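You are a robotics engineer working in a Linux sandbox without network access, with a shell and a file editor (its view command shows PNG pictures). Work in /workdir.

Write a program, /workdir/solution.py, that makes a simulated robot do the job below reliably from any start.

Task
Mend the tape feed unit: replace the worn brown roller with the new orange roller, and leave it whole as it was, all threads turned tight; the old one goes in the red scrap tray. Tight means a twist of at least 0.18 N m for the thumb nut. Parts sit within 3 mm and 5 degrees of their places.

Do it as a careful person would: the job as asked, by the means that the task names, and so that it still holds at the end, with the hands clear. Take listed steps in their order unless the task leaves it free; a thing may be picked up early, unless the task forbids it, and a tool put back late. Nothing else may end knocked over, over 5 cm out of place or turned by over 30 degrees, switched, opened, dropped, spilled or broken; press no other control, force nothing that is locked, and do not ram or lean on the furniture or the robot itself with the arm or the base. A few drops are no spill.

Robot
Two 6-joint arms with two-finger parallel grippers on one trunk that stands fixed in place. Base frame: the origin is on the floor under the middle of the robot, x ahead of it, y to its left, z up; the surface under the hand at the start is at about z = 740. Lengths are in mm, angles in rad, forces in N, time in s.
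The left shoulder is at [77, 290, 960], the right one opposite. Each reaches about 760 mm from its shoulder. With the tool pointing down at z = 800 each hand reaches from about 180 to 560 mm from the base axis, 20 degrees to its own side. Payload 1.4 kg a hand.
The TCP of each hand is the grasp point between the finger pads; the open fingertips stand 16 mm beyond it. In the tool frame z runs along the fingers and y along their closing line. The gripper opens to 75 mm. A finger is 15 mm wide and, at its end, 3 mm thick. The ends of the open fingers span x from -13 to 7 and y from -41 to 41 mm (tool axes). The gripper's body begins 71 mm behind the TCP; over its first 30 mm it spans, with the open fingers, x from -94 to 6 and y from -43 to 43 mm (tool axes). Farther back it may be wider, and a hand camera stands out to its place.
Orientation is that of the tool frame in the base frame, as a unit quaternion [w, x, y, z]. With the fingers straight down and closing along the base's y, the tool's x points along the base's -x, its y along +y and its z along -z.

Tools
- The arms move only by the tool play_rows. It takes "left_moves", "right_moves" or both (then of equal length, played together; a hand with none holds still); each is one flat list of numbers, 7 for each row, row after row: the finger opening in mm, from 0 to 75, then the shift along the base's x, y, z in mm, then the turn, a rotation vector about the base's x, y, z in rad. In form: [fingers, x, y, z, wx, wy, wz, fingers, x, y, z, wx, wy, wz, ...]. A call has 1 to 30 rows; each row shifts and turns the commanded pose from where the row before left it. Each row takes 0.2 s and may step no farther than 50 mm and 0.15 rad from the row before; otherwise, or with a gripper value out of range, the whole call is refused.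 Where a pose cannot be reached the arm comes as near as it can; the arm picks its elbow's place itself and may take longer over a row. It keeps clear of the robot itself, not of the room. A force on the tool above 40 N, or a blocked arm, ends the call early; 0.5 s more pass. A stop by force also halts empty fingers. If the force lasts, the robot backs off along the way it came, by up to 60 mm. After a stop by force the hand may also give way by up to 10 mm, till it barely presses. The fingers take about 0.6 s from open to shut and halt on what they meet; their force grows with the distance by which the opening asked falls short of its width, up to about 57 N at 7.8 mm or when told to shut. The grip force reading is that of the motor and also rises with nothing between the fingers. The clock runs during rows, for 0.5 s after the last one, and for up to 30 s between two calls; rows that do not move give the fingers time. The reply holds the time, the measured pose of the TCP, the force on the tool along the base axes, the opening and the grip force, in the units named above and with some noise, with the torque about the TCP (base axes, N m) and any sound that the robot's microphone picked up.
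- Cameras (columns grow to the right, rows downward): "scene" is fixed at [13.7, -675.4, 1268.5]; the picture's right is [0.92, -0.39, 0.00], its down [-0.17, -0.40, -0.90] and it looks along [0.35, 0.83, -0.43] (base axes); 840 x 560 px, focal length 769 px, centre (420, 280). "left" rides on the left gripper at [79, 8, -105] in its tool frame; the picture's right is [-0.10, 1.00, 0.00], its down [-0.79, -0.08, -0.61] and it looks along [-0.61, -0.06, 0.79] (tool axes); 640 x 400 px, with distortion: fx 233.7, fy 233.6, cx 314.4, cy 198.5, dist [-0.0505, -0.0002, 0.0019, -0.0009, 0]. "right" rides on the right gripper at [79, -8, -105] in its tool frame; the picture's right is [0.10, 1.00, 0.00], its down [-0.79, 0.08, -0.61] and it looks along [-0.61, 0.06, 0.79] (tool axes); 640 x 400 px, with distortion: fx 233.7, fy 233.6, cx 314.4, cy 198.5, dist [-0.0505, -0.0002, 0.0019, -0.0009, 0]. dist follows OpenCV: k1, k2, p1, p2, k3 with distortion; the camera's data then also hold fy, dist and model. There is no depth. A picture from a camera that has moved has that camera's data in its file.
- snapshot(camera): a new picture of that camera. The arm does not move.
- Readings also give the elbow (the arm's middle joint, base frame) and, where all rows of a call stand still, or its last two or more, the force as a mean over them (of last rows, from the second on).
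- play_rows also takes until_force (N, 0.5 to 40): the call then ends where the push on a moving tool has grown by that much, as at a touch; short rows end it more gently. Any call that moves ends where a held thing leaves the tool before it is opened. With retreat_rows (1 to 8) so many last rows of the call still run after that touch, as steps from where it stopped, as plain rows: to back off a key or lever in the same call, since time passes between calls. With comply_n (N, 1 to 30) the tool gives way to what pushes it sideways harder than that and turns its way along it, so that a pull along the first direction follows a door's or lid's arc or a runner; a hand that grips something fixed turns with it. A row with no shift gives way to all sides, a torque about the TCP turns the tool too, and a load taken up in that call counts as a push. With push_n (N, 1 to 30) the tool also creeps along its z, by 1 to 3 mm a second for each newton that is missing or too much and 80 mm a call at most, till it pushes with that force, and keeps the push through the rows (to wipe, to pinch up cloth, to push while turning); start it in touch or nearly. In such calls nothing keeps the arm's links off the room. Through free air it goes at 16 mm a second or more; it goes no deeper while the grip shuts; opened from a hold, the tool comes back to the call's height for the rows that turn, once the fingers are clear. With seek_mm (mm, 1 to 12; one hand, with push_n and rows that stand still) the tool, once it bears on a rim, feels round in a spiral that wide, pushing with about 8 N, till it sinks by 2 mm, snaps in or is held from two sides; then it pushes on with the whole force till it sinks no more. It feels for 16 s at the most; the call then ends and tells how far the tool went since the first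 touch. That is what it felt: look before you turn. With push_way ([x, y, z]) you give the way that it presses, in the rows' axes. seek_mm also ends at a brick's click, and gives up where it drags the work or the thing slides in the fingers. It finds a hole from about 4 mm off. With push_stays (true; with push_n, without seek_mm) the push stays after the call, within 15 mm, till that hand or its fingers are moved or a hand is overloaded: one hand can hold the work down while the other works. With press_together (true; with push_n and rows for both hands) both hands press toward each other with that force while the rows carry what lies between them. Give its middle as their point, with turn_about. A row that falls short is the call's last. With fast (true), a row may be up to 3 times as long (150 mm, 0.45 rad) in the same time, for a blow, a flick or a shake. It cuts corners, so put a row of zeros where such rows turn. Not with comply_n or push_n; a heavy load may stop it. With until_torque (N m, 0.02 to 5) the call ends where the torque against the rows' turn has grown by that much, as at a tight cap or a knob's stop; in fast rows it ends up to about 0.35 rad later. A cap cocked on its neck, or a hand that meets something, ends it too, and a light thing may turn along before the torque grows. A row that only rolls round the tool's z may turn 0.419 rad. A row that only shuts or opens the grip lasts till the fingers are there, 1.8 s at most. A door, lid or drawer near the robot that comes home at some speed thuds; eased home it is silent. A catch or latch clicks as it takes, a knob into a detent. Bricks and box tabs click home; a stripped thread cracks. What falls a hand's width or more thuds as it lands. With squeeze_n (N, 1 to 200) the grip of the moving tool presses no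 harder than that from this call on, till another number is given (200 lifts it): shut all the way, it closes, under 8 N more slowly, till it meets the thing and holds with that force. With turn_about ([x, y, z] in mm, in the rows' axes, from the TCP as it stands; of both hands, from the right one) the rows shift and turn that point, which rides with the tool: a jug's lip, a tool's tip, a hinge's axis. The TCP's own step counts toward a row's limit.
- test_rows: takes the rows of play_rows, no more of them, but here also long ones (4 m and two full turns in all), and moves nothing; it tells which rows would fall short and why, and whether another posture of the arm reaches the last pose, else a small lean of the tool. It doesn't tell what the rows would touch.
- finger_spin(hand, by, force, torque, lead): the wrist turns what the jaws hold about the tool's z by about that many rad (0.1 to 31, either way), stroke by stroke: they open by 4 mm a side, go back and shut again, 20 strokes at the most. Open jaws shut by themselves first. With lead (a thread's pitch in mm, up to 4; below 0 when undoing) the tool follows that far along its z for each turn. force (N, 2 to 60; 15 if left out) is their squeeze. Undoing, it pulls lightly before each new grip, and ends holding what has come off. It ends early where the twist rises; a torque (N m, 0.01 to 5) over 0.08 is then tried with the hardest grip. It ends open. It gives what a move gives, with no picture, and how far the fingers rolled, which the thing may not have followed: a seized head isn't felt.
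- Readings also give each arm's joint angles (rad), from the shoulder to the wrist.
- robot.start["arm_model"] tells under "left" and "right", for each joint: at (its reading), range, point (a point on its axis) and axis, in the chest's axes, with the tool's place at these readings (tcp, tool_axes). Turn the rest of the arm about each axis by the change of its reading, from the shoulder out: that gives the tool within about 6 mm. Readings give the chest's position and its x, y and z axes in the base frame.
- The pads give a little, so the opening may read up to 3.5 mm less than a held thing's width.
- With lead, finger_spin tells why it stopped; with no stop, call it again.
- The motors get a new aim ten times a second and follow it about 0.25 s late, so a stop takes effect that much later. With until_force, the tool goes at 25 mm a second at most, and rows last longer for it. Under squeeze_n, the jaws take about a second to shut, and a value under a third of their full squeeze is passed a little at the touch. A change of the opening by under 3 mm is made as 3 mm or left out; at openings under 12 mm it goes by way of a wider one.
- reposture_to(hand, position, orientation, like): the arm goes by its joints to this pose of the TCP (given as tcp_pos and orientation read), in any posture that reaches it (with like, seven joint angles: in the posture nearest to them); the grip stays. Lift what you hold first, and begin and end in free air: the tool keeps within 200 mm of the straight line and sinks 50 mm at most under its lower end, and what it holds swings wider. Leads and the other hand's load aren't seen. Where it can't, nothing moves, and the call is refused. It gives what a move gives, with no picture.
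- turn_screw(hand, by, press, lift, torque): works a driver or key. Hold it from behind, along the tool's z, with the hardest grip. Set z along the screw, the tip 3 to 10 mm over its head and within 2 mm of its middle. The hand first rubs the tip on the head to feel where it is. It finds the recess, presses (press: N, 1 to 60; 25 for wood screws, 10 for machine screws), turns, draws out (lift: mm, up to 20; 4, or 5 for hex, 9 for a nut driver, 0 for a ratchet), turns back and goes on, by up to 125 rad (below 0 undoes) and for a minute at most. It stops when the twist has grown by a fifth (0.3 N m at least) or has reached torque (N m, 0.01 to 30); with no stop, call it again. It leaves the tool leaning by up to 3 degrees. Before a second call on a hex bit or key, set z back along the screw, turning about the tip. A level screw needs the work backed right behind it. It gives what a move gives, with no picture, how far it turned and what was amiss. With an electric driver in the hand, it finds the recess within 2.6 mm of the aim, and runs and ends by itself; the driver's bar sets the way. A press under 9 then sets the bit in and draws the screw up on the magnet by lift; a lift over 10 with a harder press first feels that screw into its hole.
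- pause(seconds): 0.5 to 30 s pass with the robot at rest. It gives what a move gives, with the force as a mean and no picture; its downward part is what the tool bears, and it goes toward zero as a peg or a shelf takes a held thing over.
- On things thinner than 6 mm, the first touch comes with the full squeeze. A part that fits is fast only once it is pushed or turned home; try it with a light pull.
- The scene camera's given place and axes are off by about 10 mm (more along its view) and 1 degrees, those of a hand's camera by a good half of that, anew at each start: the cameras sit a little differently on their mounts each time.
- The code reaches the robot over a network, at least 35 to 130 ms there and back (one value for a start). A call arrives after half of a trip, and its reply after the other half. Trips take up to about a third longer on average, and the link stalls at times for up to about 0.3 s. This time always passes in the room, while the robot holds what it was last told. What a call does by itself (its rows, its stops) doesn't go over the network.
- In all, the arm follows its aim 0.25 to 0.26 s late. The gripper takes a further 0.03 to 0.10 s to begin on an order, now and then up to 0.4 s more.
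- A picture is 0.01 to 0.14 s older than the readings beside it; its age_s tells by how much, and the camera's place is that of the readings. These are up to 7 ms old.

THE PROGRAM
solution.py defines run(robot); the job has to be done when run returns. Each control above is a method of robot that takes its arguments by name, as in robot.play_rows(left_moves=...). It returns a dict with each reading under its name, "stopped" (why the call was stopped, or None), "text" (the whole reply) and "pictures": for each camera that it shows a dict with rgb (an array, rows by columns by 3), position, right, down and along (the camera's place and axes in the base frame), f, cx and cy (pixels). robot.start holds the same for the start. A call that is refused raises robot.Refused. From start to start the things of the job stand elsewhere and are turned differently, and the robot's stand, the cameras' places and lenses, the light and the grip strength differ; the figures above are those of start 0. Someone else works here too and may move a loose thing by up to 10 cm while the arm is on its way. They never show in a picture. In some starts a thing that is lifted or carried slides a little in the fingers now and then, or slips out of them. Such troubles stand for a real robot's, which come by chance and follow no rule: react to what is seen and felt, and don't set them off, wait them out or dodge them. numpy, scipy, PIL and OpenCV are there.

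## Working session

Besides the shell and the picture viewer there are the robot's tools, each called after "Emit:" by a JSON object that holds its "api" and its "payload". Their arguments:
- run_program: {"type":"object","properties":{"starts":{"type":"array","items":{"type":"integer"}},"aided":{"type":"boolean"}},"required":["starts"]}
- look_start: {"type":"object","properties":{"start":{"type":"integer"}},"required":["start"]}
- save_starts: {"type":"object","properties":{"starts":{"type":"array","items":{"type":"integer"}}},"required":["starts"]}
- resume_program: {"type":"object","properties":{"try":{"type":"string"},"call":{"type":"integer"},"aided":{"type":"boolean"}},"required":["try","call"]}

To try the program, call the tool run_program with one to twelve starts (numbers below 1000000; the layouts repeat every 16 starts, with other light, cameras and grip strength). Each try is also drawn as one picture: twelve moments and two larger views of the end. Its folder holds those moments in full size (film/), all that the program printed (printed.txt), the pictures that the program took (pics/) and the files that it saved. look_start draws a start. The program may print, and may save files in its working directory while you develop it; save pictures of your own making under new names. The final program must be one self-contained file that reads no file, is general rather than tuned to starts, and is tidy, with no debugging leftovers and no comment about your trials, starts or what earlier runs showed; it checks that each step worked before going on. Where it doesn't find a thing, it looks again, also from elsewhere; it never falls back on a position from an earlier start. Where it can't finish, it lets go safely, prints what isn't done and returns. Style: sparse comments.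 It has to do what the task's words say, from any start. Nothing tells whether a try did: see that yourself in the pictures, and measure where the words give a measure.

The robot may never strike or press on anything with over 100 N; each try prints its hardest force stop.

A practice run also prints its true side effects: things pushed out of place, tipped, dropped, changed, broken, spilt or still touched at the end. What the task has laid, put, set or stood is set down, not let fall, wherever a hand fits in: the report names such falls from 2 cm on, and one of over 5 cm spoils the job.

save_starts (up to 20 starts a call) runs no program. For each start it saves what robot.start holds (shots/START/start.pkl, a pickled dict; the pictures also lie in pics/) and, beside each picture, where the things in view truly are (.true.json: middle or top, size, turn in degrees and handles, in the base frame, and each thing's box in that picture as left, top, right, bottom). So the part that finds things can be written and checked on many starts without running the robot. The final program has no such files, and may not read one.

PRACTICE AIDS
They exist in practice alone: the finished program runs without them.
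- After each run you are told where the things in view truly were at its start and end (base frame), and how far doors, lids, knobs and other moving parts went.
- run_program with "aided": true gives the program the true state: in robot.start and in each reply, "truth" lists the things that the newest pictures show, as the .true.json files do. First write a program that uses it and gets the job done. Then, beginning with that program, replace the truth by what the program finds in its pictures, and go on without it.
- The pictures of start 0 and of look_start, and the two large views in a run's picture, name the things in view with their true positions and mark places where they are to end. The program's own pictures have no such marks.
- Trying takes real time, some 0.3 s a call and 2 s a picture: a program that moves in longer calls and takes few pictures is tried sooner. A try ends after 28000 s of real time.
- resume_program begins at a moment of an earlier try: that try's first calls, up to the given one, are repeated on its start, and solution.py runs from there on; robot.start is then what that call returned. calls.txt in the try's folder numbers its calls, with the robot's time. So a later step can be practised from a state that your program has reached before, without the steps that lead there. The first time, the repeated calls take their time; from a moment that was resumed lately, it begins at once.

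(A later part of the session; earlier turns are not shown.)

```bash
cd /workdir && sed -n 560,1100p dev/main.py
```

```text
        shown = shown.astype(np.float32)
        image, green = self.pixel(self.layers[thing.layer], u) * shown, self.green(u) * shown
        yaws = [0.0] if thing.round else np.radians(np.arange(-90, 90, 7.5))
        scores = []
        for yaw in yaws:
            core, rim = thing.stamp(yaw, 0), thing.stamp(yaw, 14) - thing.stamp(yaw, 3)
            in_core, core_shown = (cv2.filter2D(a, -1, core / core.sum()) for a in (image, shown))
            in_rim, rim_green, rim_shown = (cv2.filter2D(a, -1, rim / rim.sum()) for a in (image, green, shown))
            fair = (core_shown > 0.45) & (rim_shown > 0.3) & (rim_green >= on_green * rim_shown)
            scores.append(fair * (in_core / (core_shown + 0.05) - in_rim / (rim_shown + 0.05)))
        score, best = np.max(scores, 0), np.argmax(scores, 0)
        for _ in range(count):
            i = np.unravel_index(score.argmax(), score.shape)
            if score[i] < 15:
                return
            yield upright((*CELLS[i], z), yaws[best[i]])
            score[np.linalg.norm(CELLS - CELLS[i], axis=2) < 0.8 * thing.width] = 0


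# The robot

class Arm:
    """Kinematics, to tell beforehand which poses can be reached."""

    def __init__(self, start, name):
        model, chest = start['arm_model'][name], np.array(start['chest position'])
        self.live = np.ptp(model['range'], axis=1) > 0
        self.at, self.range, self.axis = (np.array(model[key])[self.live] for key in ('at', 'range', 'axis'))
        self.point = np.array(model['point'])[self.live] + chest
        self.tool = pose(model['tcp'] + chest, Rotation.from_matrix(np.transpose(model['tool_axes'])).as_matrix())

    def forward(self, q):
        R, t, axes, points = np.tile(np.eye(3), (len(q), 1, 1)), np.zeros((len(q), 3)), [], []
        for i, (axis, point) in enumerate(zip(self.axis, self.point)):
            axes.append(R @ axis)
            points.append(R @ point + t)
            R = R @ turn(np.outer(q[:, i] - self.at[i], axis))
            t = points[-1] - R @ point
        return R @ self.tool[:3, 3] + t, R @ self.tool[:3, :3], np.stack(axes, 1), np.stack(points, 1)

    def solve(self, T):
        """The joint angles for each pose, and how far they stay from their limits; below 0 it is out of reach."""
        d, d0 = T[:, :2, 3] - self.point[0, :2], self.point[3, :2] - self.point[0, :2]
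        q = np.tile([0, 0.5, 1.8, 0.9, 1.57, 0], (len(T), 1))
        q[:, 0] = self.at[0] + self.axis[0, 2] * (np.arctan2(d[:, 1], d[:, 0]) - np.arctan2(d0[1], d0[0]))
        _, R, axes, _ = self.forward(q)
        q[:, 5] = (rotvec(T[:, :3, :3] @ R.swapaxes(1, 2)) * axes[:, 5]).sum(1)
        for _ in range(9):
            p, R, axes, points = self.forward(q)
            error = np.c_[(T[:, :3, 3] - p) / 300, rotvec(T[:, :3, :3] @ R.swapaxes(1, 2))]
            J = np.concatenate([np.cross(axes, p[:, None] - points) / 300, axes], 2)
            step = np.linalg.solve(J @ J.swapaxes(1, 2) + 1e-4 * np.eye(6), J @ error[..., None])
            q = q + np.clip(step[..., 0], -0.5, 0.5)
        margin = np.minimum(q - self.range[:, 0], self.range[:, 1] - q).min(1)
        return q, np.where(np.linalg.norm(error, axis=1) < 2e-3, margin, -1)


def camera_pose(picture):
    axes = np.array([picture['right'], picture['down'], picture['along']]).T
    return pose(picture['position'], Rotation.from_matrix(axes).as_matrix())


def hand_points(opening):
    """Points on the fingers, the body and the camera, in the tool's frame."""
    edge = np.vstack([line(a, b, 5, 0)[0] for a, b in zip(FINGER[:-1], FINGER[1:])])
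    outer = np.c_[edge[:, 0], np.interp(edge[:, 2], FINGER[:4, 2], FINGER[:4, 1]), edge[:, 2]]
    finger = np.vstack([edge, outer, grid([6, -25, -55], [31], [-55, -72])]) + [0, opening / 2, 0]
    body = grid([-94, -75, -55], [-43, -20, 0, 20, 43], [-50, -67, -84, -100])
    camera, wrist = grid([65, 85, 105], [-24, 0, 24], [-98, -135]), grid([-78, -10], [-30, 0, 30], [-120, -145, -180])
    return np.vstack([finger, finger * [1, -1, 1], body, camera, wrist])


class Hand:
    """All poses given and taken are true ones; shift and tilt lead from the arm's readings to those."""

    def __init__(self, robot, name):
        self.robot, self.name, self.side = robot, name, 1 if name == 'left' else -1
        self.arm = Arm(robot.start, name)
        self.shift, self.tilt = np.zeros(3), np.eye(3)
        self.note(robot.start)
        self.aim, self.opening = self.reading, float(np.clip(self.width, 0, 75))
        self.mount = inv(camera_pose(robot.start['pictures'][name])) @ self.reading
        self.tool, self.gains, self.short, self.barred = None, None, False, []
        self.part, self.grasp, self.holding = None, None, False
        self.rest_pose = hand_pose(np.array([300, 380 * self.side, 970]), 0, 0)

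    def note(self, reply):
        w, x, y, z = reply[self.name + '_orientation']
        self.reading = pose(reply[self.name + '_tcp_pos'], Rotation.from_quat([x, y, z, w]).as_matrix())
        self.width = reply[self.name + '_grip_width']
        self.joints = np.array(reply[self.name + '_joint angles'])[self.arm.live]
        self.push, self.torque = reply[self.name + '_wrist_force'][2], reply[self.name + '_wrist_torque'][2]

    def to_true(self, T):
        R = self.tilt @ T[:3, :3]
        return pose(apply(T, WRIST) + self.shift - R @ WRIST, R)

    def to_reading(self, T):
        R = self.tilt.T @ T[:3, :3]
        return pose(apply(T, WRIST) - self.shift - R @ WRIST, R)

    def pose(self):
        return self.to_true(self.reading)

    def correct(self, T):
        self.shift, self.tilt = apply(T, WRIST) - apply(self.reading, WRIST), T[:3, :3] @ self.reading[:3, :3].T

    def margin(self, poses, opening=46):
        """How far each pose keeps from the joints' limits and from the body, where 100 mm count as 1 rad."""
        T = np.array([self.to_reading(P) for P in poses])
        X = self.points(T, opening)
        return np.min([self.arm.solve(T)[1], *(box_gap(X, box).min(1) / 100 for box in BODY)], 0)

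    def points(self, T, opening):
        """For each pose, points on the hand and on the wrist's motor, which stands out away from the shoulder."""
        centre, z = T[:, :3, :3] @ MOTOR + T[:, :3, 3], T[:, :3, 2]
        out = np.cross(z, np.cross(UP, centre - self.arm.point[0]))
        out /= np.linalg.norm(out, axis=1, keepdims=True)
        motor = np.vstack([circle(31, length, n=12)[0] for length in range(30, 91, 15)])
        return np.hstack([hand_points(opening) @ T[:, :3, :3].swapaxes(1, 2) + T[:, None, :3, 3],
                          motor @ np.stack([z, np.cross(out, z), out], 1) + centre[:, None]])

    def unwound(self, yaw):
        middle = -self.side * np.pi / 4
        return middle + wrap(yaw - middle)

    def calibrate(self, view):
        """Finds the tool in the camera's frame from the open fingers, and the colour cast from their grey."""
        across = np.arange(-14, 14.1, 1.5)
        fit = view.fit(fingers_outline(self.width), np.eye(4), self.mount, [4, 4, 9, 0.007, 0.007, 0.007],
                       grid(across, across, np.arange(-24, 31, 3)), swell=0.3)
        if fit.match > 0.85:
            view.hide_hand(fit.pose, self.width)
            cast = view.rgb[cv2.erode(view.hidden, np.ones((15, 15))) > 0].mean(0) / FINGER_GREY
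            self.tool, self.gains = fit.pose, cast[1] / cast
        return self.tool is not None

    def picture(self):
        picture = self.robot.snapshot(camera=self.name)['pictures'][self.name]
        self.reading = camera_pose(picture) @ self.mount
        return picture

    def play(self, steps, **options):
        """Plays (opening, pose) rows, where a pose of None stands still. Tells whether the call was stopped."""
        for first in range(0, len(steps), 30):
            rows, aim = [], self.aim
            for opening, T in steps[first:first + 30]:
                T = aim if T is None else self.to_reading(T)
                rows += [opening, *(T[:3, 3] - aim[:3, 3]), *rotvec(T[:3, :3] @ aim[:3, :3].T)]
                aim = T
            try:
                reply = self.robot.play_rows(**{self.name + '_moves': [round(float(v), 5) for v in rows]}, **options)
            except self.robot.Refused as refusal:
                raise Setback(f'a move was refused ({refusal})') from None
            self.note(reply)
            self.short = any('out of reach' in key for key in reply)
            self.aim, self.opening = self.reading if reply['stopped'] or self.short else aim, opening
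            if self.holding and (self.width < self.span() - 7 or 'left the tool' in (reply['stopped'] or '')):
                self.holding, self.part.pose, self.part.lost = False, self.load_pose(), True
                raise Setback(f'the {self.part.name} slipped out of the fingers')
            if reply['stopped'] or self.short:
                return bool(reply['stopped'])
        return False

    def way(self, goals, step, turn_step=0.135):
        A, poses = self.to_true(self.aim), []
        for B in goals:
            spin = (self.unwound(yaw_of(B)) - self.unwound(yaw_of(A))) * UP
            d, w = B[:3, 3] - A[:3, 3], rotvec(turn(-spin) @ B[:3, :3] @ A[:3, :3].T)
            n = int(np.ceil(max(np.linalg.norm(d) / step, (abs(spin[2]) + np.linalg.norm(w)) / turn_step, 1e-9)))
            poses += [pose(A[:3, 3] + d * t, turn(spin * t) @ turn(w * t) @ A[:3, :3]) for t in np.arange(1, n + 1) / n]
            A = B
        return poses

    def move(self, *goals, step=35, opening=None):
        """A move through free air. The aim is drawn toward the reading, so that errors after stops die away."""
        opening = self.opening if opening is None else opening
        stopped = self.play([(opening, T) for T in self.way(goals, step)])
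        miss = np.linalg.norm(self.pose()[:3, 3] - goals[-1][:3, 3])
        if stopped or miss > 25 or self.short and (miss > 6 or angle(self.pose(), goals[-1]) > 0.1):
            self.barred.append(goals[-1])
            raise Setback(f'the {self.name} hand {"met something" if stopped else "fell short"}')
        lag = self.reading[:3, 3] - self.aim[:3, 3], rotvec(self.reading[:3, :3] @ self.aim[:3, :3].T)
        self.aim = pose(self.aim[:3, 3] + 0.3 * lag[0], turn(0.3 * lag[1]) @ self.aim[:3, :3])

    def route(self, goal):
        """Straight to the goal where the arm can follow that line, else by its joints or wide of the body."""
        end = self.arm.solve(self.to_reading(goal)[None])[0][0]
        points, turns, _, _ = self.arm.forward(np.linspace(self.joints, end, 9)[1:-1])
        by_joints = [aloft(self.to_true(pose(p, R))) for p, R in zip(points, turns)]
        routes = [[*via, goal] for via in ([], by_joints, [outward(self.pose()), outward(goal)])]
        return max(routes, key=lambda goals: min(self.margin(self.way(goals, 35)).min(), 0.03))

    def travel(self, goal, opening=None):
        here = self.pose()
        if apart(here, goal) < 15 and abs(wrap(yaw_of(goal) - yaw_of(here))) < 0.3:
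            return self.move(goal, opening=opening)
        if aloft(here)[2, 3] > here[2, 3] + 5:
            self.move(aloft(here))
        self.move(*self.route(aloft(goal)), goal, opening=opening)

    def sink(self, depth, step=3.0, give=3.5):
        """Goes down step by step till the hand bears on something, by its lag and its push. Tells whether it does."""
        start, push, aim = self.pose()[2, 3], self.push, self.to_true(self.aim)
        for d in np.arange(step, depth + step, step):
            stopped = self.play([(self.opening, raised(aim, -d))])
            sunk = start - self.pose()[2, 3]
            if stopped or d - sunk + (self.push - push) / 4 > give:
                self.play([(self.opening, raised(aim, -sunk - 1))])
                return True
        return False

    def pull(self, height, force):
        """Goes up, and tells how far the hand has followed."""
        start, aim = self.pose()[2, 3], self.to_true(self.aim)
        goal = raised(aim, start + height - aim[2, 3])
        self.play([(self.opening, T) for T in self.way([goal], 2.5)], until_force=force)
        return self.pose()[2, 3] - start

    def comes_free(self):
        return self.pull(13, 22) > 5.5

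    def rest(self):
        if apart(self.pose(), self.rest_pose) > 40:
            self.travel(self.rest_pose)

    def prepare(self, part):
        self.part, self.grasp = part, part.grasp

    def span(self):
        return self.part.span(self.grasp)

    def barely_holds(self):
        return apply(inv(self.grasp), PAD)[2] > self.part.height + 2.5

    def load_pose(self):
        return self.pose() @ self.grasp

    def pose_for(self, T, yaw):
        return tool_pose(self.part, self.grasp, T, yaw)

    def shut(self, before=(), squeeze=None):
        squeeze = self.part.squeeze if squeeze is None else squeeze
        stopped = self.play([*before, (0, None)], squeeze_n=squeeze, fast=bool(before))
        self.part.missed = self.width < 5
        if stopped or abs(self.width - self.span()) > 4:
            self.release()
            self.part.lost, self.part.mounted = True, False
            raise Setback(f'the fingers missed the {self.part.name}')

    def release(self):
        if self.holding:
            self.holding, self.part.pose = False, self.load_pose()
        self.play([(self.part.opening, None)])

    def arc(self, T, start, end, rise=0.0):
        """Rows that turn the hand about the part at T."""
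        n = int(np.ceil(abs(end - start) / 0.42))
        return [self.pose_for(raised(T, rise * t), start + (end - start) * t) for t in np.arange(1, n + 1) / n]


# The job

class Job:
    def __init__(self, robot):
        self.hands = [Hand(robot, 'left'), Hand(robot, 'right')]
        self.table, self.room = np.zeros(CELLS.shape[:2], bool), None
        self.unit, self.tray, self.bridge = Unit('tape feed unit'), Tray('scrap tray'), Bridge('bridge')
        self.new = Roller('orange roller', [(0.31, 0.15), (1.2, 0.7)])
        self.worn = Roller('worn roller', [(0.08, 0.08), (0.36, 0.4)])
        self.nuts = [Nut('thumb nut'), Nut('thumb nut')]
        self.parts = [self.new, self.worn, self.bridge, *self.nuts]
        self.setbacks, self.dice = 0, np.random.default_rng(0)

    def other(self, hand):
        return self.hands[hand is self.hands[0]]

    def nearest_hand(self, thing):
        return min(self.hands, key=lambda hand: apart(hand.pose(), thing.pose))

    # Seeing

    def look(self, hand):
        """Takes a picture, and sets the hand's pose and the place of its load right by it."""
        picture = hand.picture()
        if hand.tool is None and not hand.calibrate(View(picture)):
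            return None
        view = View(picture, hand.gains)
        view.hide_hand(hand.tool, hand.width)
        if hand.holding:
            self.check_load(hand, view)
            view.cover(view.hidden, apply(hand.tool @ hand.grasp, hand.part.corners()))
        if self.unit.pose is not None and apart(hand.pose(), self.unit.pose) < 175:
            view.sighted = self.sight(hand, view)
        view.place = hand.pose() @ inv(hand.tool)
        return view

    def sight(self, hand, view):
        A, B, across = hand.tool, inv(hand.pose()) @ self.unit.pose, np.arange(-24, 24.1, 2)
        fit = view.fit(self.unit.outline, A, B, [4, 4, 4, 0.015, 0.015, 0.015], reaches=(8, 5, 3, 2, 2), swell=0.3)
        if fit.match < 0.88 and hand.pose()[2, 3] > PLATE + 30:
            again = view.fit(self.unit.outline, A, B, [10, 10, 10, 0.06, 0.06, 0.06],
                             grid(across, across, [-10, 0, 10]), (10, 10, 8, 5, 3, 2, 2), swell=0.3)
            fit = again if again.match > max(fit.match, 0.8) else fit
        if fit.match < (0.62 if fit.main > 0.88 else 0.72) or fit.seen < 0.35:
            return False
        hand.correct(self.unit.pose @ inv(fit.pose) @ hand.tool)
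        return True

    def check_load(self, hand, view):
        A, B = hand.tool @ pose(hand.grasp[:3, 3]), pose(R=hand.grasp[:3, :3])
        spread = [4, 0.5, 4, 0.01, 0.05, 0.01]
        fit = view.fit(hand.part.outline, A, B, spread)
        if fit.match < 0.85:
            again = view.fit(hand.part.outline, A, B, spread, grid(np.arange(-15, 15.1), [0], [-6, -3, 0, 3, 6, 9]))
            fit = max(fit, again, key=lambda f: f.match)
        view.load_seen = fit.match > 0.72 and fit.seen > 0.3
        if view.load_seen:
            hand.grasp = inv(hand.tool) @ fit.pose

    def look_at_unit(self, hand):
        view = self.look(hand)
        if not view.sighted:
            raise Setback('the unit does not show clearly')
        return view

    def spot_unit(self, hand, view):
        near, arrow = np.arange(-9, 9.1, 1.5), line((-26, 0, 0), (-41, 0, 0), 7)[0]
        half_turn = upright((0, 0, 0), np.pi)
        for guess in view.blobs(self.unit, PLATE, view.hidden, 0.25, 3):
            T, spread = inv(view.place) @ guess, [15, 15, 20, 0.06, 0.06, 0.08]
            T = view.fit(self.unit.outline, T, np.eye(4), spread, grid(near, near, [0]), (8, 8, 5, 3)).pose
            for side in (T, T @ half_turn):
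                if not view.tint(side, arrow)[0] > 0.25:
                    continue
                fit = view.fit(self.unit.outline, side, np.eye(4), spread)
                if fit.match > 0.85 and fit.seen > 0.5:
                    if self.unit.pose is None:
                        self.lay_out(hand.reading, inv(fit.pose) @ hand.tool)
                    hand.correct(self.unit.pose @ inv(fit.pose) @ hand.tool)
                    view.place = hand.pose() @ inv(hand.tool)
                    return True
        return False

    def lay_out(self, reading, tool_on_unit):
        yaw = wrap(yaw_of(reading) - yaw_of(tool_on_unit))
        yaw = yaw if abs(yaw) > 0.12 else 0.0  # a smaller turn is within the error of the readings
        x, y, _ = apply(reading, WRIST) - turn(yaw * UP) @ apply(tool_on_unit, WRIST)
        self.unit.pose = upright((x, y, PLATE), yaw)
        self.seat(self.bridge, 0, BRIDGE_SEAT, STUD_TOP)
        self.seat(self.worn, AXLE, 0, AXLE_TOP)
        for nut, y in zip(self.nuts, (-STUD, STUD)):
            self.seat(nut, y, NUT_SEAT, STUD_TOP)

    def seat(self, part, y, z, entry):
        part.pose = part.seat = self.unit.pose @ pose((0, y, z))
        part.entry, part.mounted = entry - z, True

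    def unit_boxes(self):
        """The body, the lugs and what stands on the plate."""
        spans = [((-50, -85, -40), (50, 85, 0)), ((-12, -107, -40), (12, 107, -33)), ((-5, -21, 0), (5, 21, AXLE_TOP))]
        for r, top in ((7, BRIDGE_SEAT), (3, STUD_TOP)):
            spans += [((-r, y - r, 0), (r, y + r, top)) for y in (-STUD, STUD)]
        y = -(inv(self.unit.pose) @ self.worn.seat)[1, 3]
        spans.append(((-15, y - 15, 0), (15, y + 15, 29)))
        return [(self.unit.pose, *span) for span in spans] + [part.box() for part in self.parts if part.mounted]

    def masked(self, view, boxes):
        mask = view.hidden.copy()
        for T, low, high in boxes:
            view.cover(mask, apply(inv(view.place) @ T, grid(*zip(low, high))))
        return mask

    def levels(self, thing):
        """The heights at which the thing may lie, each with the boxes that may hide it there and with its support."""
        boxes, above = self.unit_boxes(), [part.box() for part in (self.bridge, *self.nuts) if part.mounted]
        levels = {TABLE: (boxes, None), PLATE: (above, boxes[0])}
        if self.bridge.mounted and thing in self.nuts:
            levels[PLATE + NUT_SEAT] = above[1:], above[0]
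        return levels

    def footings(self, view, thing):
        """Where patches of the thing's colour are, other than its twin."""
        z, eye = 0.6 * thing.height, view.place[:3, 3]
        twins = [apply(part.pose, part.middle) - eye for part in self.parts
                 if type(part) is type(thing) and part is not thing and part.pose is not None and not part.lost]
        for floor, (boxes, support) in self.levels(thing).items():
            if support is None or thing.lost and view.sighted:
                for T in view.blobs(thing, floor + z, self.masked(view, boxes), 0 if support else 0.3):
                    ray = (T[:3, 3] - eye) / np.linalg.norm(T[:3, 3] - eye)
                    least = 18 if view.sighted else 0.09 * np.linalg.norm(T[:3, 3] - eye)
                    if (all(np.linalg.norm(np.cross(ray, twin)) > least for twin in twins)
                            and (support is None or box_gap(T[:3, 3] - (z + 2) * UP, support) < 3)):
                        yield raised(T, -z)

    def fits_at(self, view, thing, footing):
        """Fits of the thing at the footing, each the best of the ways in which it may rest: merit, share seen, pose."""
        X, eye = apply(raised(footing, 3), thing.hull), view.place[:3, 3]
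        boxes = [box for box in self.obstacles([thing])[1:] if not thing.round or between(box, eye, X).any()]
        near = np.arange(-9, 9.1, 1.5) * (1 if thing.round else 1.6)
        spread = [10, 10, 2 if view.sighted else 8, 0.02, 0.02, 0.3]
        for hiding, outline in product([boxes, []] if boxes else [[]], thing.loose_outlines()):
            A, mask, fits = inv(view.place) @ footing, self.masked(view, hiding), []
            for B in thing.ways_to_rest():
                fit = view.fit(outline, A, B, spread, grid(near, near, [0]), mask=mask, swell=0.35, within=1)
                fits.append((fit.merit + 0.04 * (not fits), fit, B))
                if not 0.1 < fits[0][0] < 0.99:
                    break
            merit, fit, B = max(fits, key=lambda entry: entry[0])
            if not thing.has_tint(view, fit.pose):
                return
            yield merit, fit.seen, level(view.place @ fit.pose @ inv(B)) @ B

    def spot_bridge(self, view):
        """It may lie or hang anyhow, and white on white, so it is found by its holes."""
        bridge, fits = self.bridge, []
        top = pose(bridge.height * UP)
        for guess in [bridge.pose @ top, *view.rows_of_holes(bridge.pose)]:
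            for roll in (0, 0.4, -0.4):
                fits.append(view.fit(bridge.outline, inv(view.place) @ guess @ pose(R=turn([0, roll, 0])), inv(top),
                                     [6, 6, 6, 0.08, 0.2, 0.05], swell=0.35, within=1))
        fit = max(fits, key=lambda f: f.merit * (f.seen > 0.45))
        holes = view.fit(bridge.holes, fit.pose, np.eye(4), [0.3] * 3 + [0.002] * 3, reaches=(2,), swell=0.35, within=1)
        if fit.match < 0.6 or fit.seen < 0.45 or holes.match < 0.75 or holes.seen < 0.45:
            return False
        T = view.place @ fit.pose
        ends = apply(inv(bridge.seat) @ T, [(0, -STUD, 0), (0, STUD, 0)])
        bridge.pose, bridge.lost = level(T) if T[2, 2] > 0.995 else T, False
        if abs(abs(ends[:, :2]) - [0, STUD]).max() < 2.5 and abs(ends[:, 2] - 4).max() < 8:
            bridge.pose, bridge.mounted = raised(bridge.seat, ends[:, 2].mean()), True
        return True

    def spot_bridge_on_edge(self, view):
        bridge, rail = self.bridge, BridgeOnEdge('bridge')
        across = grid(np.arange(-4, 4.1), [0], [0])
        for T in view.blobs(rail, TABLE + rail.height, self.masked(view, self.unit_boxes()), 0.6, 2):
            fit = view.fit(rail.outline, inv(view.place) @ raised(T, -rail.height), np.eye(4),
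                           [5, 0.1, 2, 0.01, 0.01, 0.1], across, swell=0.5, within=1)
            if fit.match > 0.85 and fit.seen > 0.7 and apart(T, bridge.pose) < 240:
                bridge.pose, bridge.lost = level(view.place @ fit.pose) @ bridge.resting(turn([0, np.pi / 2, 0])), False
                return True
        return False

    def spot(self, view, thing):
        """Looks for the thing where it was, then elsewhere, the nearest first."""
        if thing is self.bridge:
            return (self.spot_bridge(view) or self.spot_bridge_on_edge(view)
                    or thing.lost and self.spot_at_home(view, thing))
        if thing.lost and self.spot_at_home(view, thing):
            return True
        if thing.pose is not None and not thing.lost:
            x, y, z = thing.footing()
            z = min(self.levels(thing), key=lambda floor: abs(floor - z))
            footing = upright((x, y, z), 0 if thing.round else yaw_of(thing.pose))
            for merit, seen, T in self.fits_at(view, thing, footing):
                same = abs(T[2, 2] - thing.pose[2, 2]) < 0.1 and apart(T, thing.pose) < 8
                if merit > (0.7 if same and seen > 0.5 else 0.8) and seen > (0.22 if same else 0.5):
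                    thing.pose = T
                    return True
        found = []
        for footing in sorted(self.footings(view, thing), key=lambda T: thing.pose is None or apart(T, thing.pose)):
            for merit, seen, T in self.fits_at(view, thing, footing):
                if merit > 0.8 and seen > 0.6 or merit > 0.93 and seen > 0.5:
                    found.append((merit + 0.3 * seen, T))
                    break
            if found and found[-1][0] > 1.15:
                break
        if found:
            thing.pose, thing.lost = max(found, key=lambda entry: entry[0])[1], False
        return bool(found)

    def spot_at_home(self, view, part):
        """Tells whether a lost part has landed on its pin, or in the tray if it is the worn roller."""
        lift = None if part.seat is None or not view.sighted else self.lift_on_pin(view, part)
        if lift is not None:
            part.pose, part.lost, part.mounted = raised(part.seat, lift), False, True
        elif part is self.worn and self.worn_in_tray(view):
            part.pose, part.lost = raised(self.tray.pose, 4), False
        return not part.lost

    def lift_on_pin(self, view, part):
        """How far the part sits above its seat, or None if it isn't on its pin."""
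        fit = view.fit(part.outline, inv(view.place) @ part.seat, np.eye(4), [0.7, 0.7, 8, 0.01, 0.01, 0.01],
                       grid([0], [0], np.arange(-2, part.entry + 1, 0.5)))
        if fit.match > (0.6 if part.round else 0.5) and fit.seen > 0.35 and part.has_tint(view, fit.pose):
            return (inv(part.seat) @ view.place @ fit.pose)[2, 3]
        return None

    def viewpoints(self, hand, around=None):
        poses = []
        if around is not None:
            x = min(around[0, 3], self.unit.pose[0, 3] + 20)
            for dx, dy, yaw in [(0, 0, 0), (30, 0, 1.7), (30, 0, -1.7), (-60, 130, 0), (-60, -130, 0),
                                (60, 0, 1.7), (60, 0, -1.7)]:
                poses.append(hand_pose(np.array([max(x + dx, 240), around[1, 3] + dy, TABLE + 180]), yaw))
        for x, y, yaw in [(310, 130, 0), (300, 380, 0), (240, 200, 0), (400, 150, -1.2), (420, 380, 0), (330, 0, -0.8)]:
            poses.append(hand_pose(np.array([x, y * hand.side, 970]), yaw * hand.side, 0 if x < 320 else LEAN))
        if self.tray.pose is not None:
            poses.append(hand_pose(self.tray.pose[:3, 3] + 140 * UP, -np.pi / 2))
        return [T for T, margin in zip(poses, hand.margin(poses)) if margin > 0.05]

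    def find(self, hand, thing, view=None):
        """Finds the thing, looking from more places if need be."""
        if self.spot(self.look(hand) if view is None else view, thing):
            return
        thing.lost = thing.pose is not None and thing in self.parts
        for seeker in [hand] if hand.holding else [hand, self.other(hand)]:
            self.other(seeker).rest()
            for T in self.viewpoints(seeker, thing.pose):
                seeker.travel(T)
                if self.spot(self.look(seeker), thing):
                    return
        raise Impasse(f'the {thing.name} is nowhere to be seen')

    def look_closer(self, hand, part):
        if not part.mounted and apart(hand.pose(), part.pose) > 60:
            self.other(hand).rest()
            hand.travel(self.viewpoints(hand, part.pose)[0])
            self.spot(self.look(hand), part)

    def map_table(self, view):
        u, shown = view.from_above(TABLE, view.hidden)
        self.table |= shown & view.green(u) & (np.linalg.norm(CELLS - view.place[:2, 3], axis=2) < 450)
        points = np.dstack([CELLS, np.full(self.table.shape, TABLE + 1)])
        disc = cv2.getStructuringElement(cv2.MORPH_ELLIPSE, (21, 21))
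        known = self.table | (box_gap(points, self.unit_boxes()[0]) < 25)
        if self.tray.pose is not None:
            known |= box_gap(points, self.tray.box()) < 25
        known = cv2.morphologyEx(known.astype(np.uint8), cv2.MORPH_CLOSE, disc)
        self.room = CELL * (distance_transform_edt(known) - distance_transform_edt(1 - known))

    def survey(self):
        for hand in self.hands[::-1]:
            for T in self.viewpoints(hand):
                hand.travel(T, 75)
                view = self.look(hand)
                if view and self.spot_unit(hand, view):
                    break
            else:
                raise Setback(f'the {hand.name} camera does not find the unit')
            self.take_stock(view)
```

```bash
cd /workdir && sed -n 1100,1642p dev/main.py
```

```text
            self.take_stock(view)
            hand.travel(hand.rest_pose, 0)
            self.take_stock(self.look(hand))
        for thing in (self.tray, self.new):
            if thing.pose is None:
                self.find(self.hands[0], thing)

    def take_stock(self, view):
        for thing in (self.tray, self.new):
            if thing.pose is None:
                self.spot(view, thing)
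        self.map_table(view)

    # Planning

    def loose_parts(self):
        return [part for part in self.parts if part.pose is not None and not part.mounted and not part.lost]

    def obstacles(self, but=()):
        things = [t for t in (self.tray, *self.loose_parts()) if t.pose is not None and t not in but]
        return [BODY[0], *self.unit_boxes(), *(thing.box() for thing in things)]

    def hidden_share(self, hand, part, poses):
        """How much of the part the camera would not see, with the tool just over each pose."""
        eyes = np.array([(over(P, CLOSE) @ inv(hand.mount))[:3, 3] for P in poses])
        points = apply(poses[0], PAD) + grid([-7, 7], [-7, 7], [0])
        return np.mean([np.any([between(box, X, eyes) for box in self.obstacles([part])], 0) for X in points], 0)

    def rate(self, hand, part, poses, but=(), seated=False, shut=False):
        """The merit of each pose of the tool at the part. After setbacks, chance has a say, so that tries differ."""
        opening = 0 if shut else part.opening
        margin = np.minimum(hand.margin(poses, opening), hand.margin([aloft(P) for P in poses], opening))
        merit, fair = 40 * np.minimum(margin, 0.35), margin > 0.07
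        if hand.holding:
            yaws = hand.unwound(np.array([yaw_of(P) for P in (hand.pose(), *poses)]))
            merit -= (2 if part.round else 30) * abs(yaws[1:] - yaws[0])
        if not seated:
            X = hand.points(np.array(poses), opening) + 3 * UP
            gap = np.min([box_gap(X, box).min(1) for box in self.obstacles(but if shut else [part, *but])], 0)
            past_table = np.minimum(cell_value(self.room, X) + 0.5 * (X[..., 2] - TABLE), 0).min(1)
            merit += np.minimum(gap, 25) - 25 + 0.5 * past_table + self.setbacks * self.dice.random(len(poses))
            merit -= 0 if hand.holding else 150 * self.hidden_share(hand, part, poses) ** 2
            fair &= [all(apart(P, T) > 50 or angle(P, T) > 0.35 for T in hand.barred) for P in poses]
            fair &= (gap > (10 if hand.holding else 2)) & (X[..., 2].min(1) > min(TABLE, part.footing()[2]))
        return np.where(fair, merit, -np.inf)

    def best_grip(self, hand, part, T, but=(), grasp=None):
        """The best yaw of the hand for the part at T, after its merit; None if there is none."""
        seated = part.seat is not None and apart(T, part.seat) < 1 and T[2, 3] > PLATE - 5
        free = part.round and not seated
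        yaws = hand.unwound(np.arange(24) * np.pi / 12 if free else yaw_of(T) + np.array([-1, 1]) * np.pi / 2)
        poses = [tool_pose(part, part.grasp if grasp is None else grasp, T, yaw) for yaw in yaws]
        merit = self.rate(hand, part, poses, but, seated)
        if not (part.round or seated or hand.holding):  # the bridge is to go back the same way round
            home = [tool_pose(part, part.grasp, part.seat, yaw) for yaw in yaws]
            merit -= 25 * np.isinf(self.rate(hand, part, home, seated=True))
        return (merit.max(), yaws[merit.argmax()]) if np.isfinite(merit.max()) else None

    def any_grip(self, part):
        """The hand and the grip for a part however it lies, best such that it can be stood up."""
        options = []
        yaws = np.arange(24) * np.pi / 12 if part.round else yaw_of(part.pose) + np.array([-1, 1]) * np.pi / 2
        for hand in self.hands:
            grips = [(*grip, *offset) for grip in grid(hand.unwound(yaws), part.leans) for offset in part.offsets]
            poses = [part.grip_pose(*grip) for grip in grips]
            for P, (_, lean, along, across), merit in zip(poses, grips, self.rate(hand, part, poses)):
                needed = part.upright_lean(inv(P) @ part.pose)
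                tilt_left = np.pi if needed is None else abs(needed - np.clip(needed, *part.leans[[0, -1]]))
                merit -= 60 * tilt_left + 10 * abs(lean - LEAN) + 0.25 * abs(along) + 1.2 * abs(across)
                options.append((merit, hand, yaw_of(P), lean, along, across))
        merit, *grip = max(options, key=lambda option: option[0])
        return grip if np.isfinite(merit) else None

    def free_places(self, hand, taker):
        """Pose and yaw for the load at bare places from which the taker can pick it again, the nearest first."""
        part, here = hand.part, hand.load_pose()
        needed = part.upright_lean(hand.grasp)
        lean = LEAN if needed is None else np.clip(needed, *part.leans[[0, -1]])
        rest = part.resting((hand_pose(UP, np.pi / 2, lean) @ hand.grasp)[:3, :3]) if part.round else np.eye(4)
        hollow = self.unit.pose, (-62, -50, -45), (62, 50, 0)  # no finger could follow a small part under the plate

        def cost(T):
            cramped = max(290 - T[0, 3], 0) + 2 * part.round * max(100 - box_gap(T[:3, 3], hollow), 0)
            return apart(T, here) + 0.5 * apart(T, self.unit.pose) + 2 * cramped

        offsets = grid(np.arange(-270, 30, 15), np.arange(-360, 361, 15), [TABLE - PLATE])
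        places = sorted((self.unit.pose @ pose(offset) for offset in offsets), key=cost)
        spine = line((0, -part.length / 2, 0), (0, part.length / 2, 0), 9, part.width / part.length / 2)[0]
        X = np.array([apply(T, spine + 5 * UP) for T in places])
        gaps = [box_gap(X, box) for box in self.obstacles([part])]
        gaps += [box_gap(X, p.box()) - 15 for p in self.loose_parts() if p is not part]
        gaps = np.min(gaps, (0, 2))
        for least_gap, least_merit in ((45, -5), (25, -25), (15, -np.inf)):
            for T, points, gap in zip(places, X, gaps):
                if gap > least_gap and cell_value(self.room, points).min() > 35:
                    grips = [self.best_grip(hand, part, T @ rest, grasp=hand.grasp), self.best_grip(taker, part, T)]
                    if all(grips) and min(grips)[0] > least_merit:
                        yield T @ rest, grips[0][1]

    def swing(self, hand, nut):
        """The widest run of yaws through which the hand can turn the nut."""
        yaws = -hand.side * np.pi / 4 + np.radians(np.arange(-175, 176, 5))
        poses = [tool_pose(nut, nut.grasp, nut.seat, yaw) for yaw in yaws]
        fair = np.minimum(hand.margin(poses), hand.margin([aloft(T) for T in poses])) > 0.08
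        ends = np.flatnonzero(np.diff(np.r_[0, fair, 0])).reshape(-1, 2)
        return max(((yaws[a], yaws[b - 1]) for a, b in ends), key=np.ptp, default=(0, 0))

    def nut_hand(self, nut):
        hand = max(self.hands, key=lambda h: np.ptp(self.swing(h, nut)) - 0.002 * apart(h.rest_pose, nut.seat))
        if np.ptp(self.swing(hand, nut)) < 1:
            raise Impasse('no hand can turn the thumb nut')
        return hand

    def best_hand(self, part, goal, but=()):
        """The hand that reaches the goal; if both do, one that reaches the part as well."""
        def merit(hand):
            grips = [self.best_grip(hand, part, T, but) for T in (goal, level(part.pose))]
            at_work = 0.01 * apart(hand.pose(), hand.rest_pose)
            return [grip is not None for grip in grips], sum(grip[0] for grip in grips if grip) + at_work

        hand = max(self.hands, key=merit)
        if not merit(hand)[0][0]:
            raise Impasse(f'no hand gets at the place of the {part.name}')
        return hand

    # Picking and placing

    def reach_in(self, hand, T, yaw):
        """Brings the open fingers round a part that sits on the unit."""
        goal = hand.pose_for(T, yaw)
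        hand.travel(aloft(goal), hand.part.opening)
        self.look_at_unit(hand)
        hand.move(raised(goal, 20))
        view = self.look_at_unit(hand)
        hand.move(raised(goal, 14), goal, step=8)
        return view

    def grip_for(self, hand, part, T, but=()):
        grip = self.best_grip(hand, part, T, but)
        if grip is None:
            raise Setback(f'the {hand.name} hand has no room for the {part.name}')
        return grip[1]

    def close_in(self, hand, part, yaw, lean=LEAN, along=0.0, across=0.0):
        """Brings the open fingers round a loose part, unless it lies otherwise than was thought."""
        at, tilt = part.footing(), part.pose[2, 2]

        def as_thought():
            same = np.linalg.norm(part.footing() - at) < 20 and abs(part.pose[2, 2] - tilt) < 0.1 and not part.mounted
            return same and hand.margin([part.grip_pose(yaw, lean, along, across)], part.opening)[0] > 0.02

        hovers = [aloft(part.grip_pose(yaw, a, along)) for a in (max(lean, LEAN), lean)]
        hand.travel(hovers[0] if hand.margin(hovers)[0] > 0.05 else hovers[1], part.opening)
        self.find(hand, part)
        if not as_thought():
            return False
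        self.other(hand).rest()
        hand.travel(over(part.grip_pose(yaw, lean, along, across), CLOSE), part.opening)
        at = part.footing()
        if not self.spot(self.look(hand), part) and not self.setbacks:
            raise Setback(f'the {part.name} does not show from close by')
        if not as_thought():
            return False
        goal = part.grip_pose(yaw, lean, along, across)
        hand.move(over(goal, 22), over(goal, 9), step=10)
        hand.aim = hand.reading
        hand.move(raised(goal, 1.8), step=3)
        if part.missed:
            hand.sink(12)
        hand.grasp = inv(part.grip_pose(yaw, lean, along)) @ part.pose
        return True

    def pick(self, hand, part, yaw, *grip):
        self.other(hand).rest()
        hand.prepare(part)
        if part.mounted:
            self.reach_in(hand, part.pose, yaw)
        elif not self.close_in(hand, part, yaw, *grip):
            return False
        hand.shut()
        hand.holding, mounted, part.mounted = True, part.mounted, False
        if mounted and hand.pull(part.entry + 8, 30) < part.entry:
            hand.sink(part.entry + 10, give=9)
            hand.release()
            part.pose, part.mounted = part.seat, True
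            raise Setback(f'the {part.name} sticks')
        hand.move(aloft(hand.pose()), step=20)
        return True

    def fetch(self, hand, part):
        """Gets the part into this hand. If it has fallen over or is out of reach, it is first put somewhere better."""
        for _ in range(10):
            grip = part.stands() and self.best_grip(hand, part, part.pose)
            if not grip:
                self.shift(part, hand)
            elif self.pick(hand, part, grip[1]):
                return
        raise Setback(f'the {part.name} cannot be picked')

    def shift(self, part, taker=None):
        if part.mounted:
            hand = self.best_hand(part, part.pose)
            grip = hand, self.grip_for(hand, part, part.pose)
        else:
            grip = None if part.on_edge() else self.any_grip(part)
        if grip is None:
            self.nudge(part)
        elif self.pick(grip[0], part, *grip[1:]):
            self.park(grip[0], taker)

    def plan_nudge(self, part):
        """The hand, its pose with the fingertips beside the part, and the stroke that best clears it for a grip."""
        X, boxes, footing = apply(part.pose, part.hull), self.obstacles([part]), part.footing()
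        ways = circle(1, 0, n=12 if part.round else 2 if part.on_edge() else 4)[0] @ turn(-yaw_of(part.pose) * UP)
        length = 32 if footing[2] < TABLE + 20 else 12
        slants = np.vstack([(0, 0, 0), circle(0.35, 0, n=8)[0], circle(0.65, 0, n=8)[0]])
        turns = [turn(slant) @ hand_pose(UP, yaw, 0)[:3, :3] for slant in slants for yaw in np.arange(12) * np.pi / 6]

        def gaps(shift):
            return np.min([box_gap(X + shift + 3 * UP, box) for box in boxes] + [cell_value(self.room, X + shift)], 0)

        def gain(way):
            here, part.pose = part.pose, pose(length * way) @ part.pose
            freed, part.pose = not part.on_edge() and self.any_grip(part) is not None, here
            return freed, np.minimum([gaps(k * length * way) for k in (1, 2, 3)], 60).mean()

        for way in sorted(ways, key=gain, reverse=True):
            if gaps(length * way).min() < min(gaps(0).min(), 0) - 3:
                continue
            tip, stroke = footing + (((X - footing) @ way).min() - 14) * way + 2 * UP, (14 + length) * way
            starts = [pose(tip - TIP * R[:, 2], R) for R in turns]
            merits = np.array([self.rate(hand, part, starts, shut=True) - [60 * P[2, 2] for P in starts]
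                               + self.rate(hand, part, [pose(stroke) @ P for P in starts], [part], shut=True)
                               for hand in self.hands])
            if np.isfinite(merits.max()):
                return self.hands[merits.max(1).argmax()], starts[merits.max(0).argmax()], stroke
        raise Setback(f'no hand gets at the {part.name}')

    def nudge(self, part):
        """The shut fingertips push a hemmed-in part into the open, or lay the bridge flat."""
        hand, start, stroke = self.plan_nudge(part)
        at = part.footing()
        self.other(hand).rest()
        hand.prepare(part)
        hand.travel(aloft(start), 0)
        for height in (35, 8):
            self.spot(self.look(hand), part)
            if np.linalg.norm(part.footing() - at) > 20:
                return
            hand.move(over(pose(part.footing() - at) @ start, height), step=12)
        hand.sink(18)
        start = raised(hand.to_true(hand.aim), 17 if part.on_edge() else 2)
        hand.play([(0, T) for T in hand.way([start, pose(stroke) @ start], 5)], until_force=18)
        hand.move(pose(-0.15 * stroke + 10 * UP) @ hand.pose(), aloft(hand.pose()), step=15)
        hand.release()
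        self.find(hand, part)

    def set_down(self, hand, T, yaw):
        hand.move(aloft(hand.pose_for(T, yaw)), hand.pose_for(raised(T, 9), yaw), step=20)
        if not hand.sink(apply(hand.pose(), PAD)[2] - TABLE + 15):
            raise Setback(f'the {hand.part.name} found no footing')
        hand.release()
        hand.move(aloft(hand.pose()))

    def park(self, hand, taker=None):
        part = hand.part
        for T, yaw in self.free_places(hand, taker or hand):
            hovers = [aloft(hand.pose_for(T @ pose((x, 0, 0)), yaw)) for x in ([0] if part.round else [45, -45])]
            hand.travel(hovers[np.minimum(hand.margin(hovers), 0.15).argmax()])
            if self.is_bare(self.look(hand), part, T):
                self.set_down(hand, T, yaw)
                return self.find(hand, part)
        raise Impasse(f'there is no room to put the {part.name} down')

    def is_bare(self, view, part, T):
        u, shown = view.from_above(TABLE, self.masked(view, self.obstacles([part])[1:]))
        half = np.array([part.width, part.length, 0]) / 2
        shown &= box_gap(np.dstack([CELLS, np.full(shown.shape, TABLE)]), (level(T), -half, half + UP)) < 15
        white = (view.pixel(view.layers['white'], u) > 150) & ~view.green(u)
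        taken = shown & (white | (view.pixel(view.layers['warm'], u) > 25))
        if taken.sum() * CELL ** 2 < 120:
            return True
        self.room = np.minimum(self.room, CELL * distance_transform_edt(~taken))
        return False

    def line_up(self, hand, T, yaw):
        """Brings the load to T, each time from above, so that the arm's lag is the same and drops out."""
        for slack in (0.6, 0.6, 0.7, 0.9, 1.2, 1.5, 1.8):
            hand.move(hand.pose_for(raised(T, 6), yaw), hand.pose_for(T, yaw), step=4)
            self.look_at_unit(hand)
            hand.aim = hand.reading
            error = inv(hand.pose_for(T, yaw) @ hand.grasp) @ hand.load_pose()
            if np.linalg.norm(error[:2, 3]) < slack and (hand.part.round or abs(yaw_of(error)) < slack / 85):
                return

    def offers(self, hand, yaw):
        """Holds the load over its pins again and again, a little nearer or farther along the camera's view."""
        part = hand.part
        toward = -np.array([np.cos(yaw), np.sin(yaw), 0])
        for offset in part.aims:
            if not part.round:
                hand.travel(aloft(hand.pose_for(part.seat @ pose((-85, 0, 0)), yaw)))
                if not self.look(hand).load_seen:
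                    raise Setback(f'the {part.name} does not show in the fingers')
            hand.travel(aloft(hand.pose_for(part.seat, yaw)))
            self.look_at_unit(hand)
            if hand.barely_holds() or angle(hand.pose_for(part.seat, yaw), hand_pose(UP, yaw)) > 0.25:
                raise Setback(f'the {part.name} has slid in the fingers')
            self.line_up(hand, pose(offset * toward) @ raised(part.seat, part.entry + 4), yaw)
            yield
            hand.move(aloft(hand.pose()), step=15)
        raise Setback(f'the {part.name} does not go on')

    def load_lift(self, hand):
        self.look(hand)
        return (inv(hand.part.seat) @ hand.load_pose())[2, 3]

    # The steps

    def take_off(self, part, floor=TABLE):
        """Done when the part lies at the floor's height: a nut that fell on the plate waits till the bridge is off."""
        for _ in range(5):
            if part.footing()[2] < floor + 20:
                return
            if part.mounted and part in self.nuts:
                self.park(self.unscrew(part))
            else:
                self.shift(part)
        raise Setback(f'the {part.name} is still on the unit')

    def unscrew(self, nut):
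        hand = self.nut_hand(nut)
        self.other(hand).rest()
        hand.prepare(nut)
        low, high = self.swing(hand, nut)
        lift = self.lift_on_pin(self.reach_in(hand, nut.seat, low), nut) or 0.0
        back = []
        for stroke in range(int(10 * 2 * np.pi / (high - low))):
            T = raised(nut.seat, np.clip(lift, 0, THREAD_START - NUT_SEAT))
            hand.shut(back + [(nut.opening, hand.pose_for(T, low))], 200)
            before = hand.pose()[2, 3]
            end = low if stroke == 0 and lift > 4 else high  # it may already be loose
            hand.play([(0, P) for P in hand.arc(T, low, end, 7)], fast=True)
            lift += PITCH * (end - low) / (2 * np.pi)
            if (lift > 3.5 or hand.pose()[2, 3] - before > 3) and hand.comes_free():
                hand.holding, nut.mounted = True, False
                hand.move(aloft(hand.pose()), step=20)
                return hand
            back = [(nut.opening, P) for P in [None, *hand.arc(raised(T, 4), end, low, -3.5)]]
        hand.release()
        raise Setback('the thumb nut does not come off')

    def tell_rollers_apart(self):
        hand = self.best_hand(self.worn, self.worn.seat)
        self.other(hand).rest()
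        hand.prepare(self.worn)
        yaw = self.grip_for(hand, self.worn, self.worn.seat)
        hand.travel(aloft(hand.pose_for(self.worn.seat, yaw)), self.worn.opening)
        view = self.look_at_unit(hand)
        tints = {y: view.tint(inv(view.place) @ self.unit.pose, circle(12, 25, (0, y))[0]).sum() for y in (-AXLE, AXLE)}
        if not np.ptp(list(tints.values())) > 0.25:
            raise Setback('the rollers cannot be told apart')
        self.seat(self.worn, max(tints, key=tints.get), 0, AXLE_TOP)
        self.new.seat, self.new.entry = self.worn.seat, self.worn.entry

    def scrap(self):
        worn, tray = self.worn, self.tray
        if apart(worn.pose, tray.pose) < 30:
            return
        hand = self.best_hand(worn, raised(tray.pose, 4), [tray])
        self.fetch(hand, worn)
        for _ in range(4):
            T = raised(tray.pose, 4)
            yaw = self.grip_for(hand, worn, T, [tray])
            hand.travel(aloft(hand.pose_for(T, yaw)))
            self.find(hand, tray)
            if apart(tray.pose, hand.load_pose()) < 25:
                break
        else:
            raise Setback('the tray is not where it seemed')
        self.set_down(hand, raised(tray.pose, 4), yaw)
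        if not self.worn_in_tray(self.look(hand)):
            worn.lost = True
            raise Setback('the worn roller does not show in the tray')

    def worn_in_tray(self, view):
        """Tells from a steep view whether enough of the tray's inside is brown."""
        if apart(view.place, self.tray.pose) > 0.8 * (view.place[2, 3] - TABLE) or not self.spot(view, self.tray):
            return False
        X = apply(inv(view.place) @ self.tray.pose, grid(np.arange(-44, 45, 2), np.arange(-54, 55, 2), [18]))
        u = view.project(X)
        r, g, b = view.pixel(view.rgb, u[view.shown(u, view.hidden)]).T
        return 4 * ((r > g) & (r - g < 0.42 * r) & (g - b > 0.06 * r)).sum() > 400

    def put_on(self, part):
        if part.mounted and part.pose[2, 3] < part.seat[2, 3] + 2:
            return
        hand = self.best_hand(part, part.seat)
        self.fetch(hand, part)
        for _ in self.offers(hand, self.grip_for(hand, part, part.seat)):
            hand.sink(part.entry + 14, 4, 6)
            lift = self.load_lift(hand)
            if 3 < lift < part.entry - 4:
                hand.sink(lift + 12, 4, 13)
                lift = self.load_lift(hand)
            if lift < 3:
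                break
        hand.release()
        part.pose, part.mounted = part.seat, True
        hand.move(raised(hand.pose(), 25), step=12)
        hand.move(aloft(hand.pose()))
        view = self.look(hand)
        lift = self.lift_on_pin(view, part) or 0.0
        if lift > 4 or not part.has_tint(view, inv(view.place) @ part.seat):
            part.lost, part.mounted = True, False
            raise Setback(f'the {part.name} does not sit in its place')

    def screw_on(self, nut):
        hand = self.nut_hand(nut)
        low, high = self.swing(hand, nut)
        if not nut.mounted:
            self.fetch(hand, nut)
            for _ in self.offers(hand, high):
                hand.sink(15, give=5)
                T = pose((0, 0, (inv(nut.seat) @ hand.load_pose())[2, 3] - 4)) @ nut.seat
                hand.play([(0, P) for P in hand.arc(T, high, low, -1)], fast=True)
                if not hand.comes_free():
                    break
            hand.release()
            nut.pose, nut.mounted = nut.seat, True
            hand.move(raised(hand.pose(), 25))
        self.other(hand).rest()
        hand.prepare(nut)
        self.run_down(hand, nut, low, high)
        self.tighten(hand, nut, high)
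        hand.move(aloft(hand.pose()))

    def nut_lift(self, hand, nut, view, low, high):
        """How far the nut sits above its seat. Glare may hide it from one side, so others are tried too."""
        lift = self.lift_on_pin(view, nut)
        if lift is not None:
            return max(lift, 0.0)
        for yaw in np.linspace(high, low, 4)[1:]:
            hand.travel(aloft(hand.pose_for(nut.seat, yaw)))
            lift = self.lift_on_pin(self.look_at_unit(hand), nut)
            if lift is not None:
                self.reach_in(hand, raised(nut.seat, lift), high)
                return max(lift, 0.0)
        nut.lost, nut.mounted = True, False
        raise Setback('the thumb nut is not on its stud')

    def run_down(self, hand, nut, low, high):
        view = self.reach_in(hand, raised(nut.seat, THREAD_START - NUT_SEAT), high)
        lift, back = self.nut_lift(hand, nut, view, low, high), []
        for _ in range(int(10 * 2 * np.pi / (high - low))):
            T = raised(nut.seat, lift)
            hand.shut(back + [(nut.opening, hand.pose_for(T, high))])
            stopped = hand.play([(0, P) for P in hand.arc(T, high, low, -0.5)], fast=True, until_torque=0.2)
            lift = max(lift - PITCH * (high - low) / (2 * np.pi), 0)
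            back = [(nut.opening, P) for P in [None, *hand.arc(T, hand.unwound(yaw_of(hand.pose())), high)]]
            if stopped or lift == 0:
                hand.play(back, fast=True)
                lift, back = self.nut_lift(hand, nut, self.look_at_unit(hand), low, high), []
                if stopped and lift < 4.5:
                    return
        hand.release()
        raise Setback('the thumb nut does not run down')

    def tighten(self, hand, nut, high):
        """Turns till the pads slip on the nut, which keeps the thread from harm, and measures that twist."""
        for squeeze in (40, 200):
            hand.move(hand.pose_for(nut.seat, high), hand.pose_for(nut.seat, high - 0.3))
            friction = hand.torque
            hand.shut(squeeze=squeeze)
            twists = []
            for yaw in high - 0.3 - 0.17 * np.arange(1, 9):
                hand.play([(0, T) for T in hand.way([hand.pose_for(nut.seat, yaw)], 5, 0.06)])
                twists.append(hand.torque - friction)
            hand.release()
            if sorted(twists)[-3] > 0.22:
                return
        raise Setback('the thumb nut does not get tight')

    def recover(self):
        for hand in self.hands:
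            if not hand.holding and hand.part is not None and hand.opening == 0:
                hand.release()
            if apart(hand.pose(), hand.rest_pose) > 40:
                hand.move(aloft(hand.pose()), step=15)
            if hand.holding:
                self.park(hand)
        for part in self.parts:
            if part.lost:
                self.find(self.nearest_hand(part), part)
                self.look_closer(self.nearest_hand(part), part)

    def attempt(self, step):
        for self.setbacks in range(8):
            try:
                if self.setbacks:
                    self.recover()
                return step()
            except Setback as setback:
                print(f'Trying again: {setback}.')
        raise Impasse('too many setbacks')

    def withdraw(self):
        def let_go():
            if hand.holding:
                hand.sink(hand.pose()[2, 3] - TABLE, 4, 6)
            if hand.holding or hand.part and hand.opening == 0:
                hand.release()

        for hand in sorted(self.hands, key=lambda h: h.pose()[2, 3]):
            for action in (lambda: hand.holding and self.park(hand), let_go, hand.rest):
                try:
                    action()
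                except (Setback, Impasse) as trouble:
                    print(f'While withdrawing: {trouble}.')

    def run(self):
        first, second = self.nuts
        steps = [('find the unit, the new roller and the tray', self.survey),
                 ('take the first thumb nut off', lambda: self.take_off(first, PLATE)),
                 ('take the second thumb nut off', lambda: self.take_off(second, PLATE)),
                 ('take the bridge off', lambda: [self.take_off(part) for part in (self.bridge, first, second)]),
                 ('tell which roller is the worn one', self.tell_rollers_apart),
                 ('put the worn roller in the scrap tray', self.scrap),
                 ('put the orange roller on', lambda: self.put_on(self.new)),
                 ('put the bridge back', lambda: self.put_on(self.bridge)),
                 ('screw the first thumb nut tight', lambda: self.screw_on(first)),
                 ('screw the second thumb nut tight', lambda: self.screw_on(second))]
        try:
            while steps:
                self.attempt(steps[0][1])
                print(f'Done: {steps.pop(0)[0]}.')
        except Impasse as impasse:
            print(f'Stopped, because {impasse}. Not done: {"; ".join(name for name, _ in steps)}.')
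        self.withdraw()


def run(robot):
    Job(robot).run()
```

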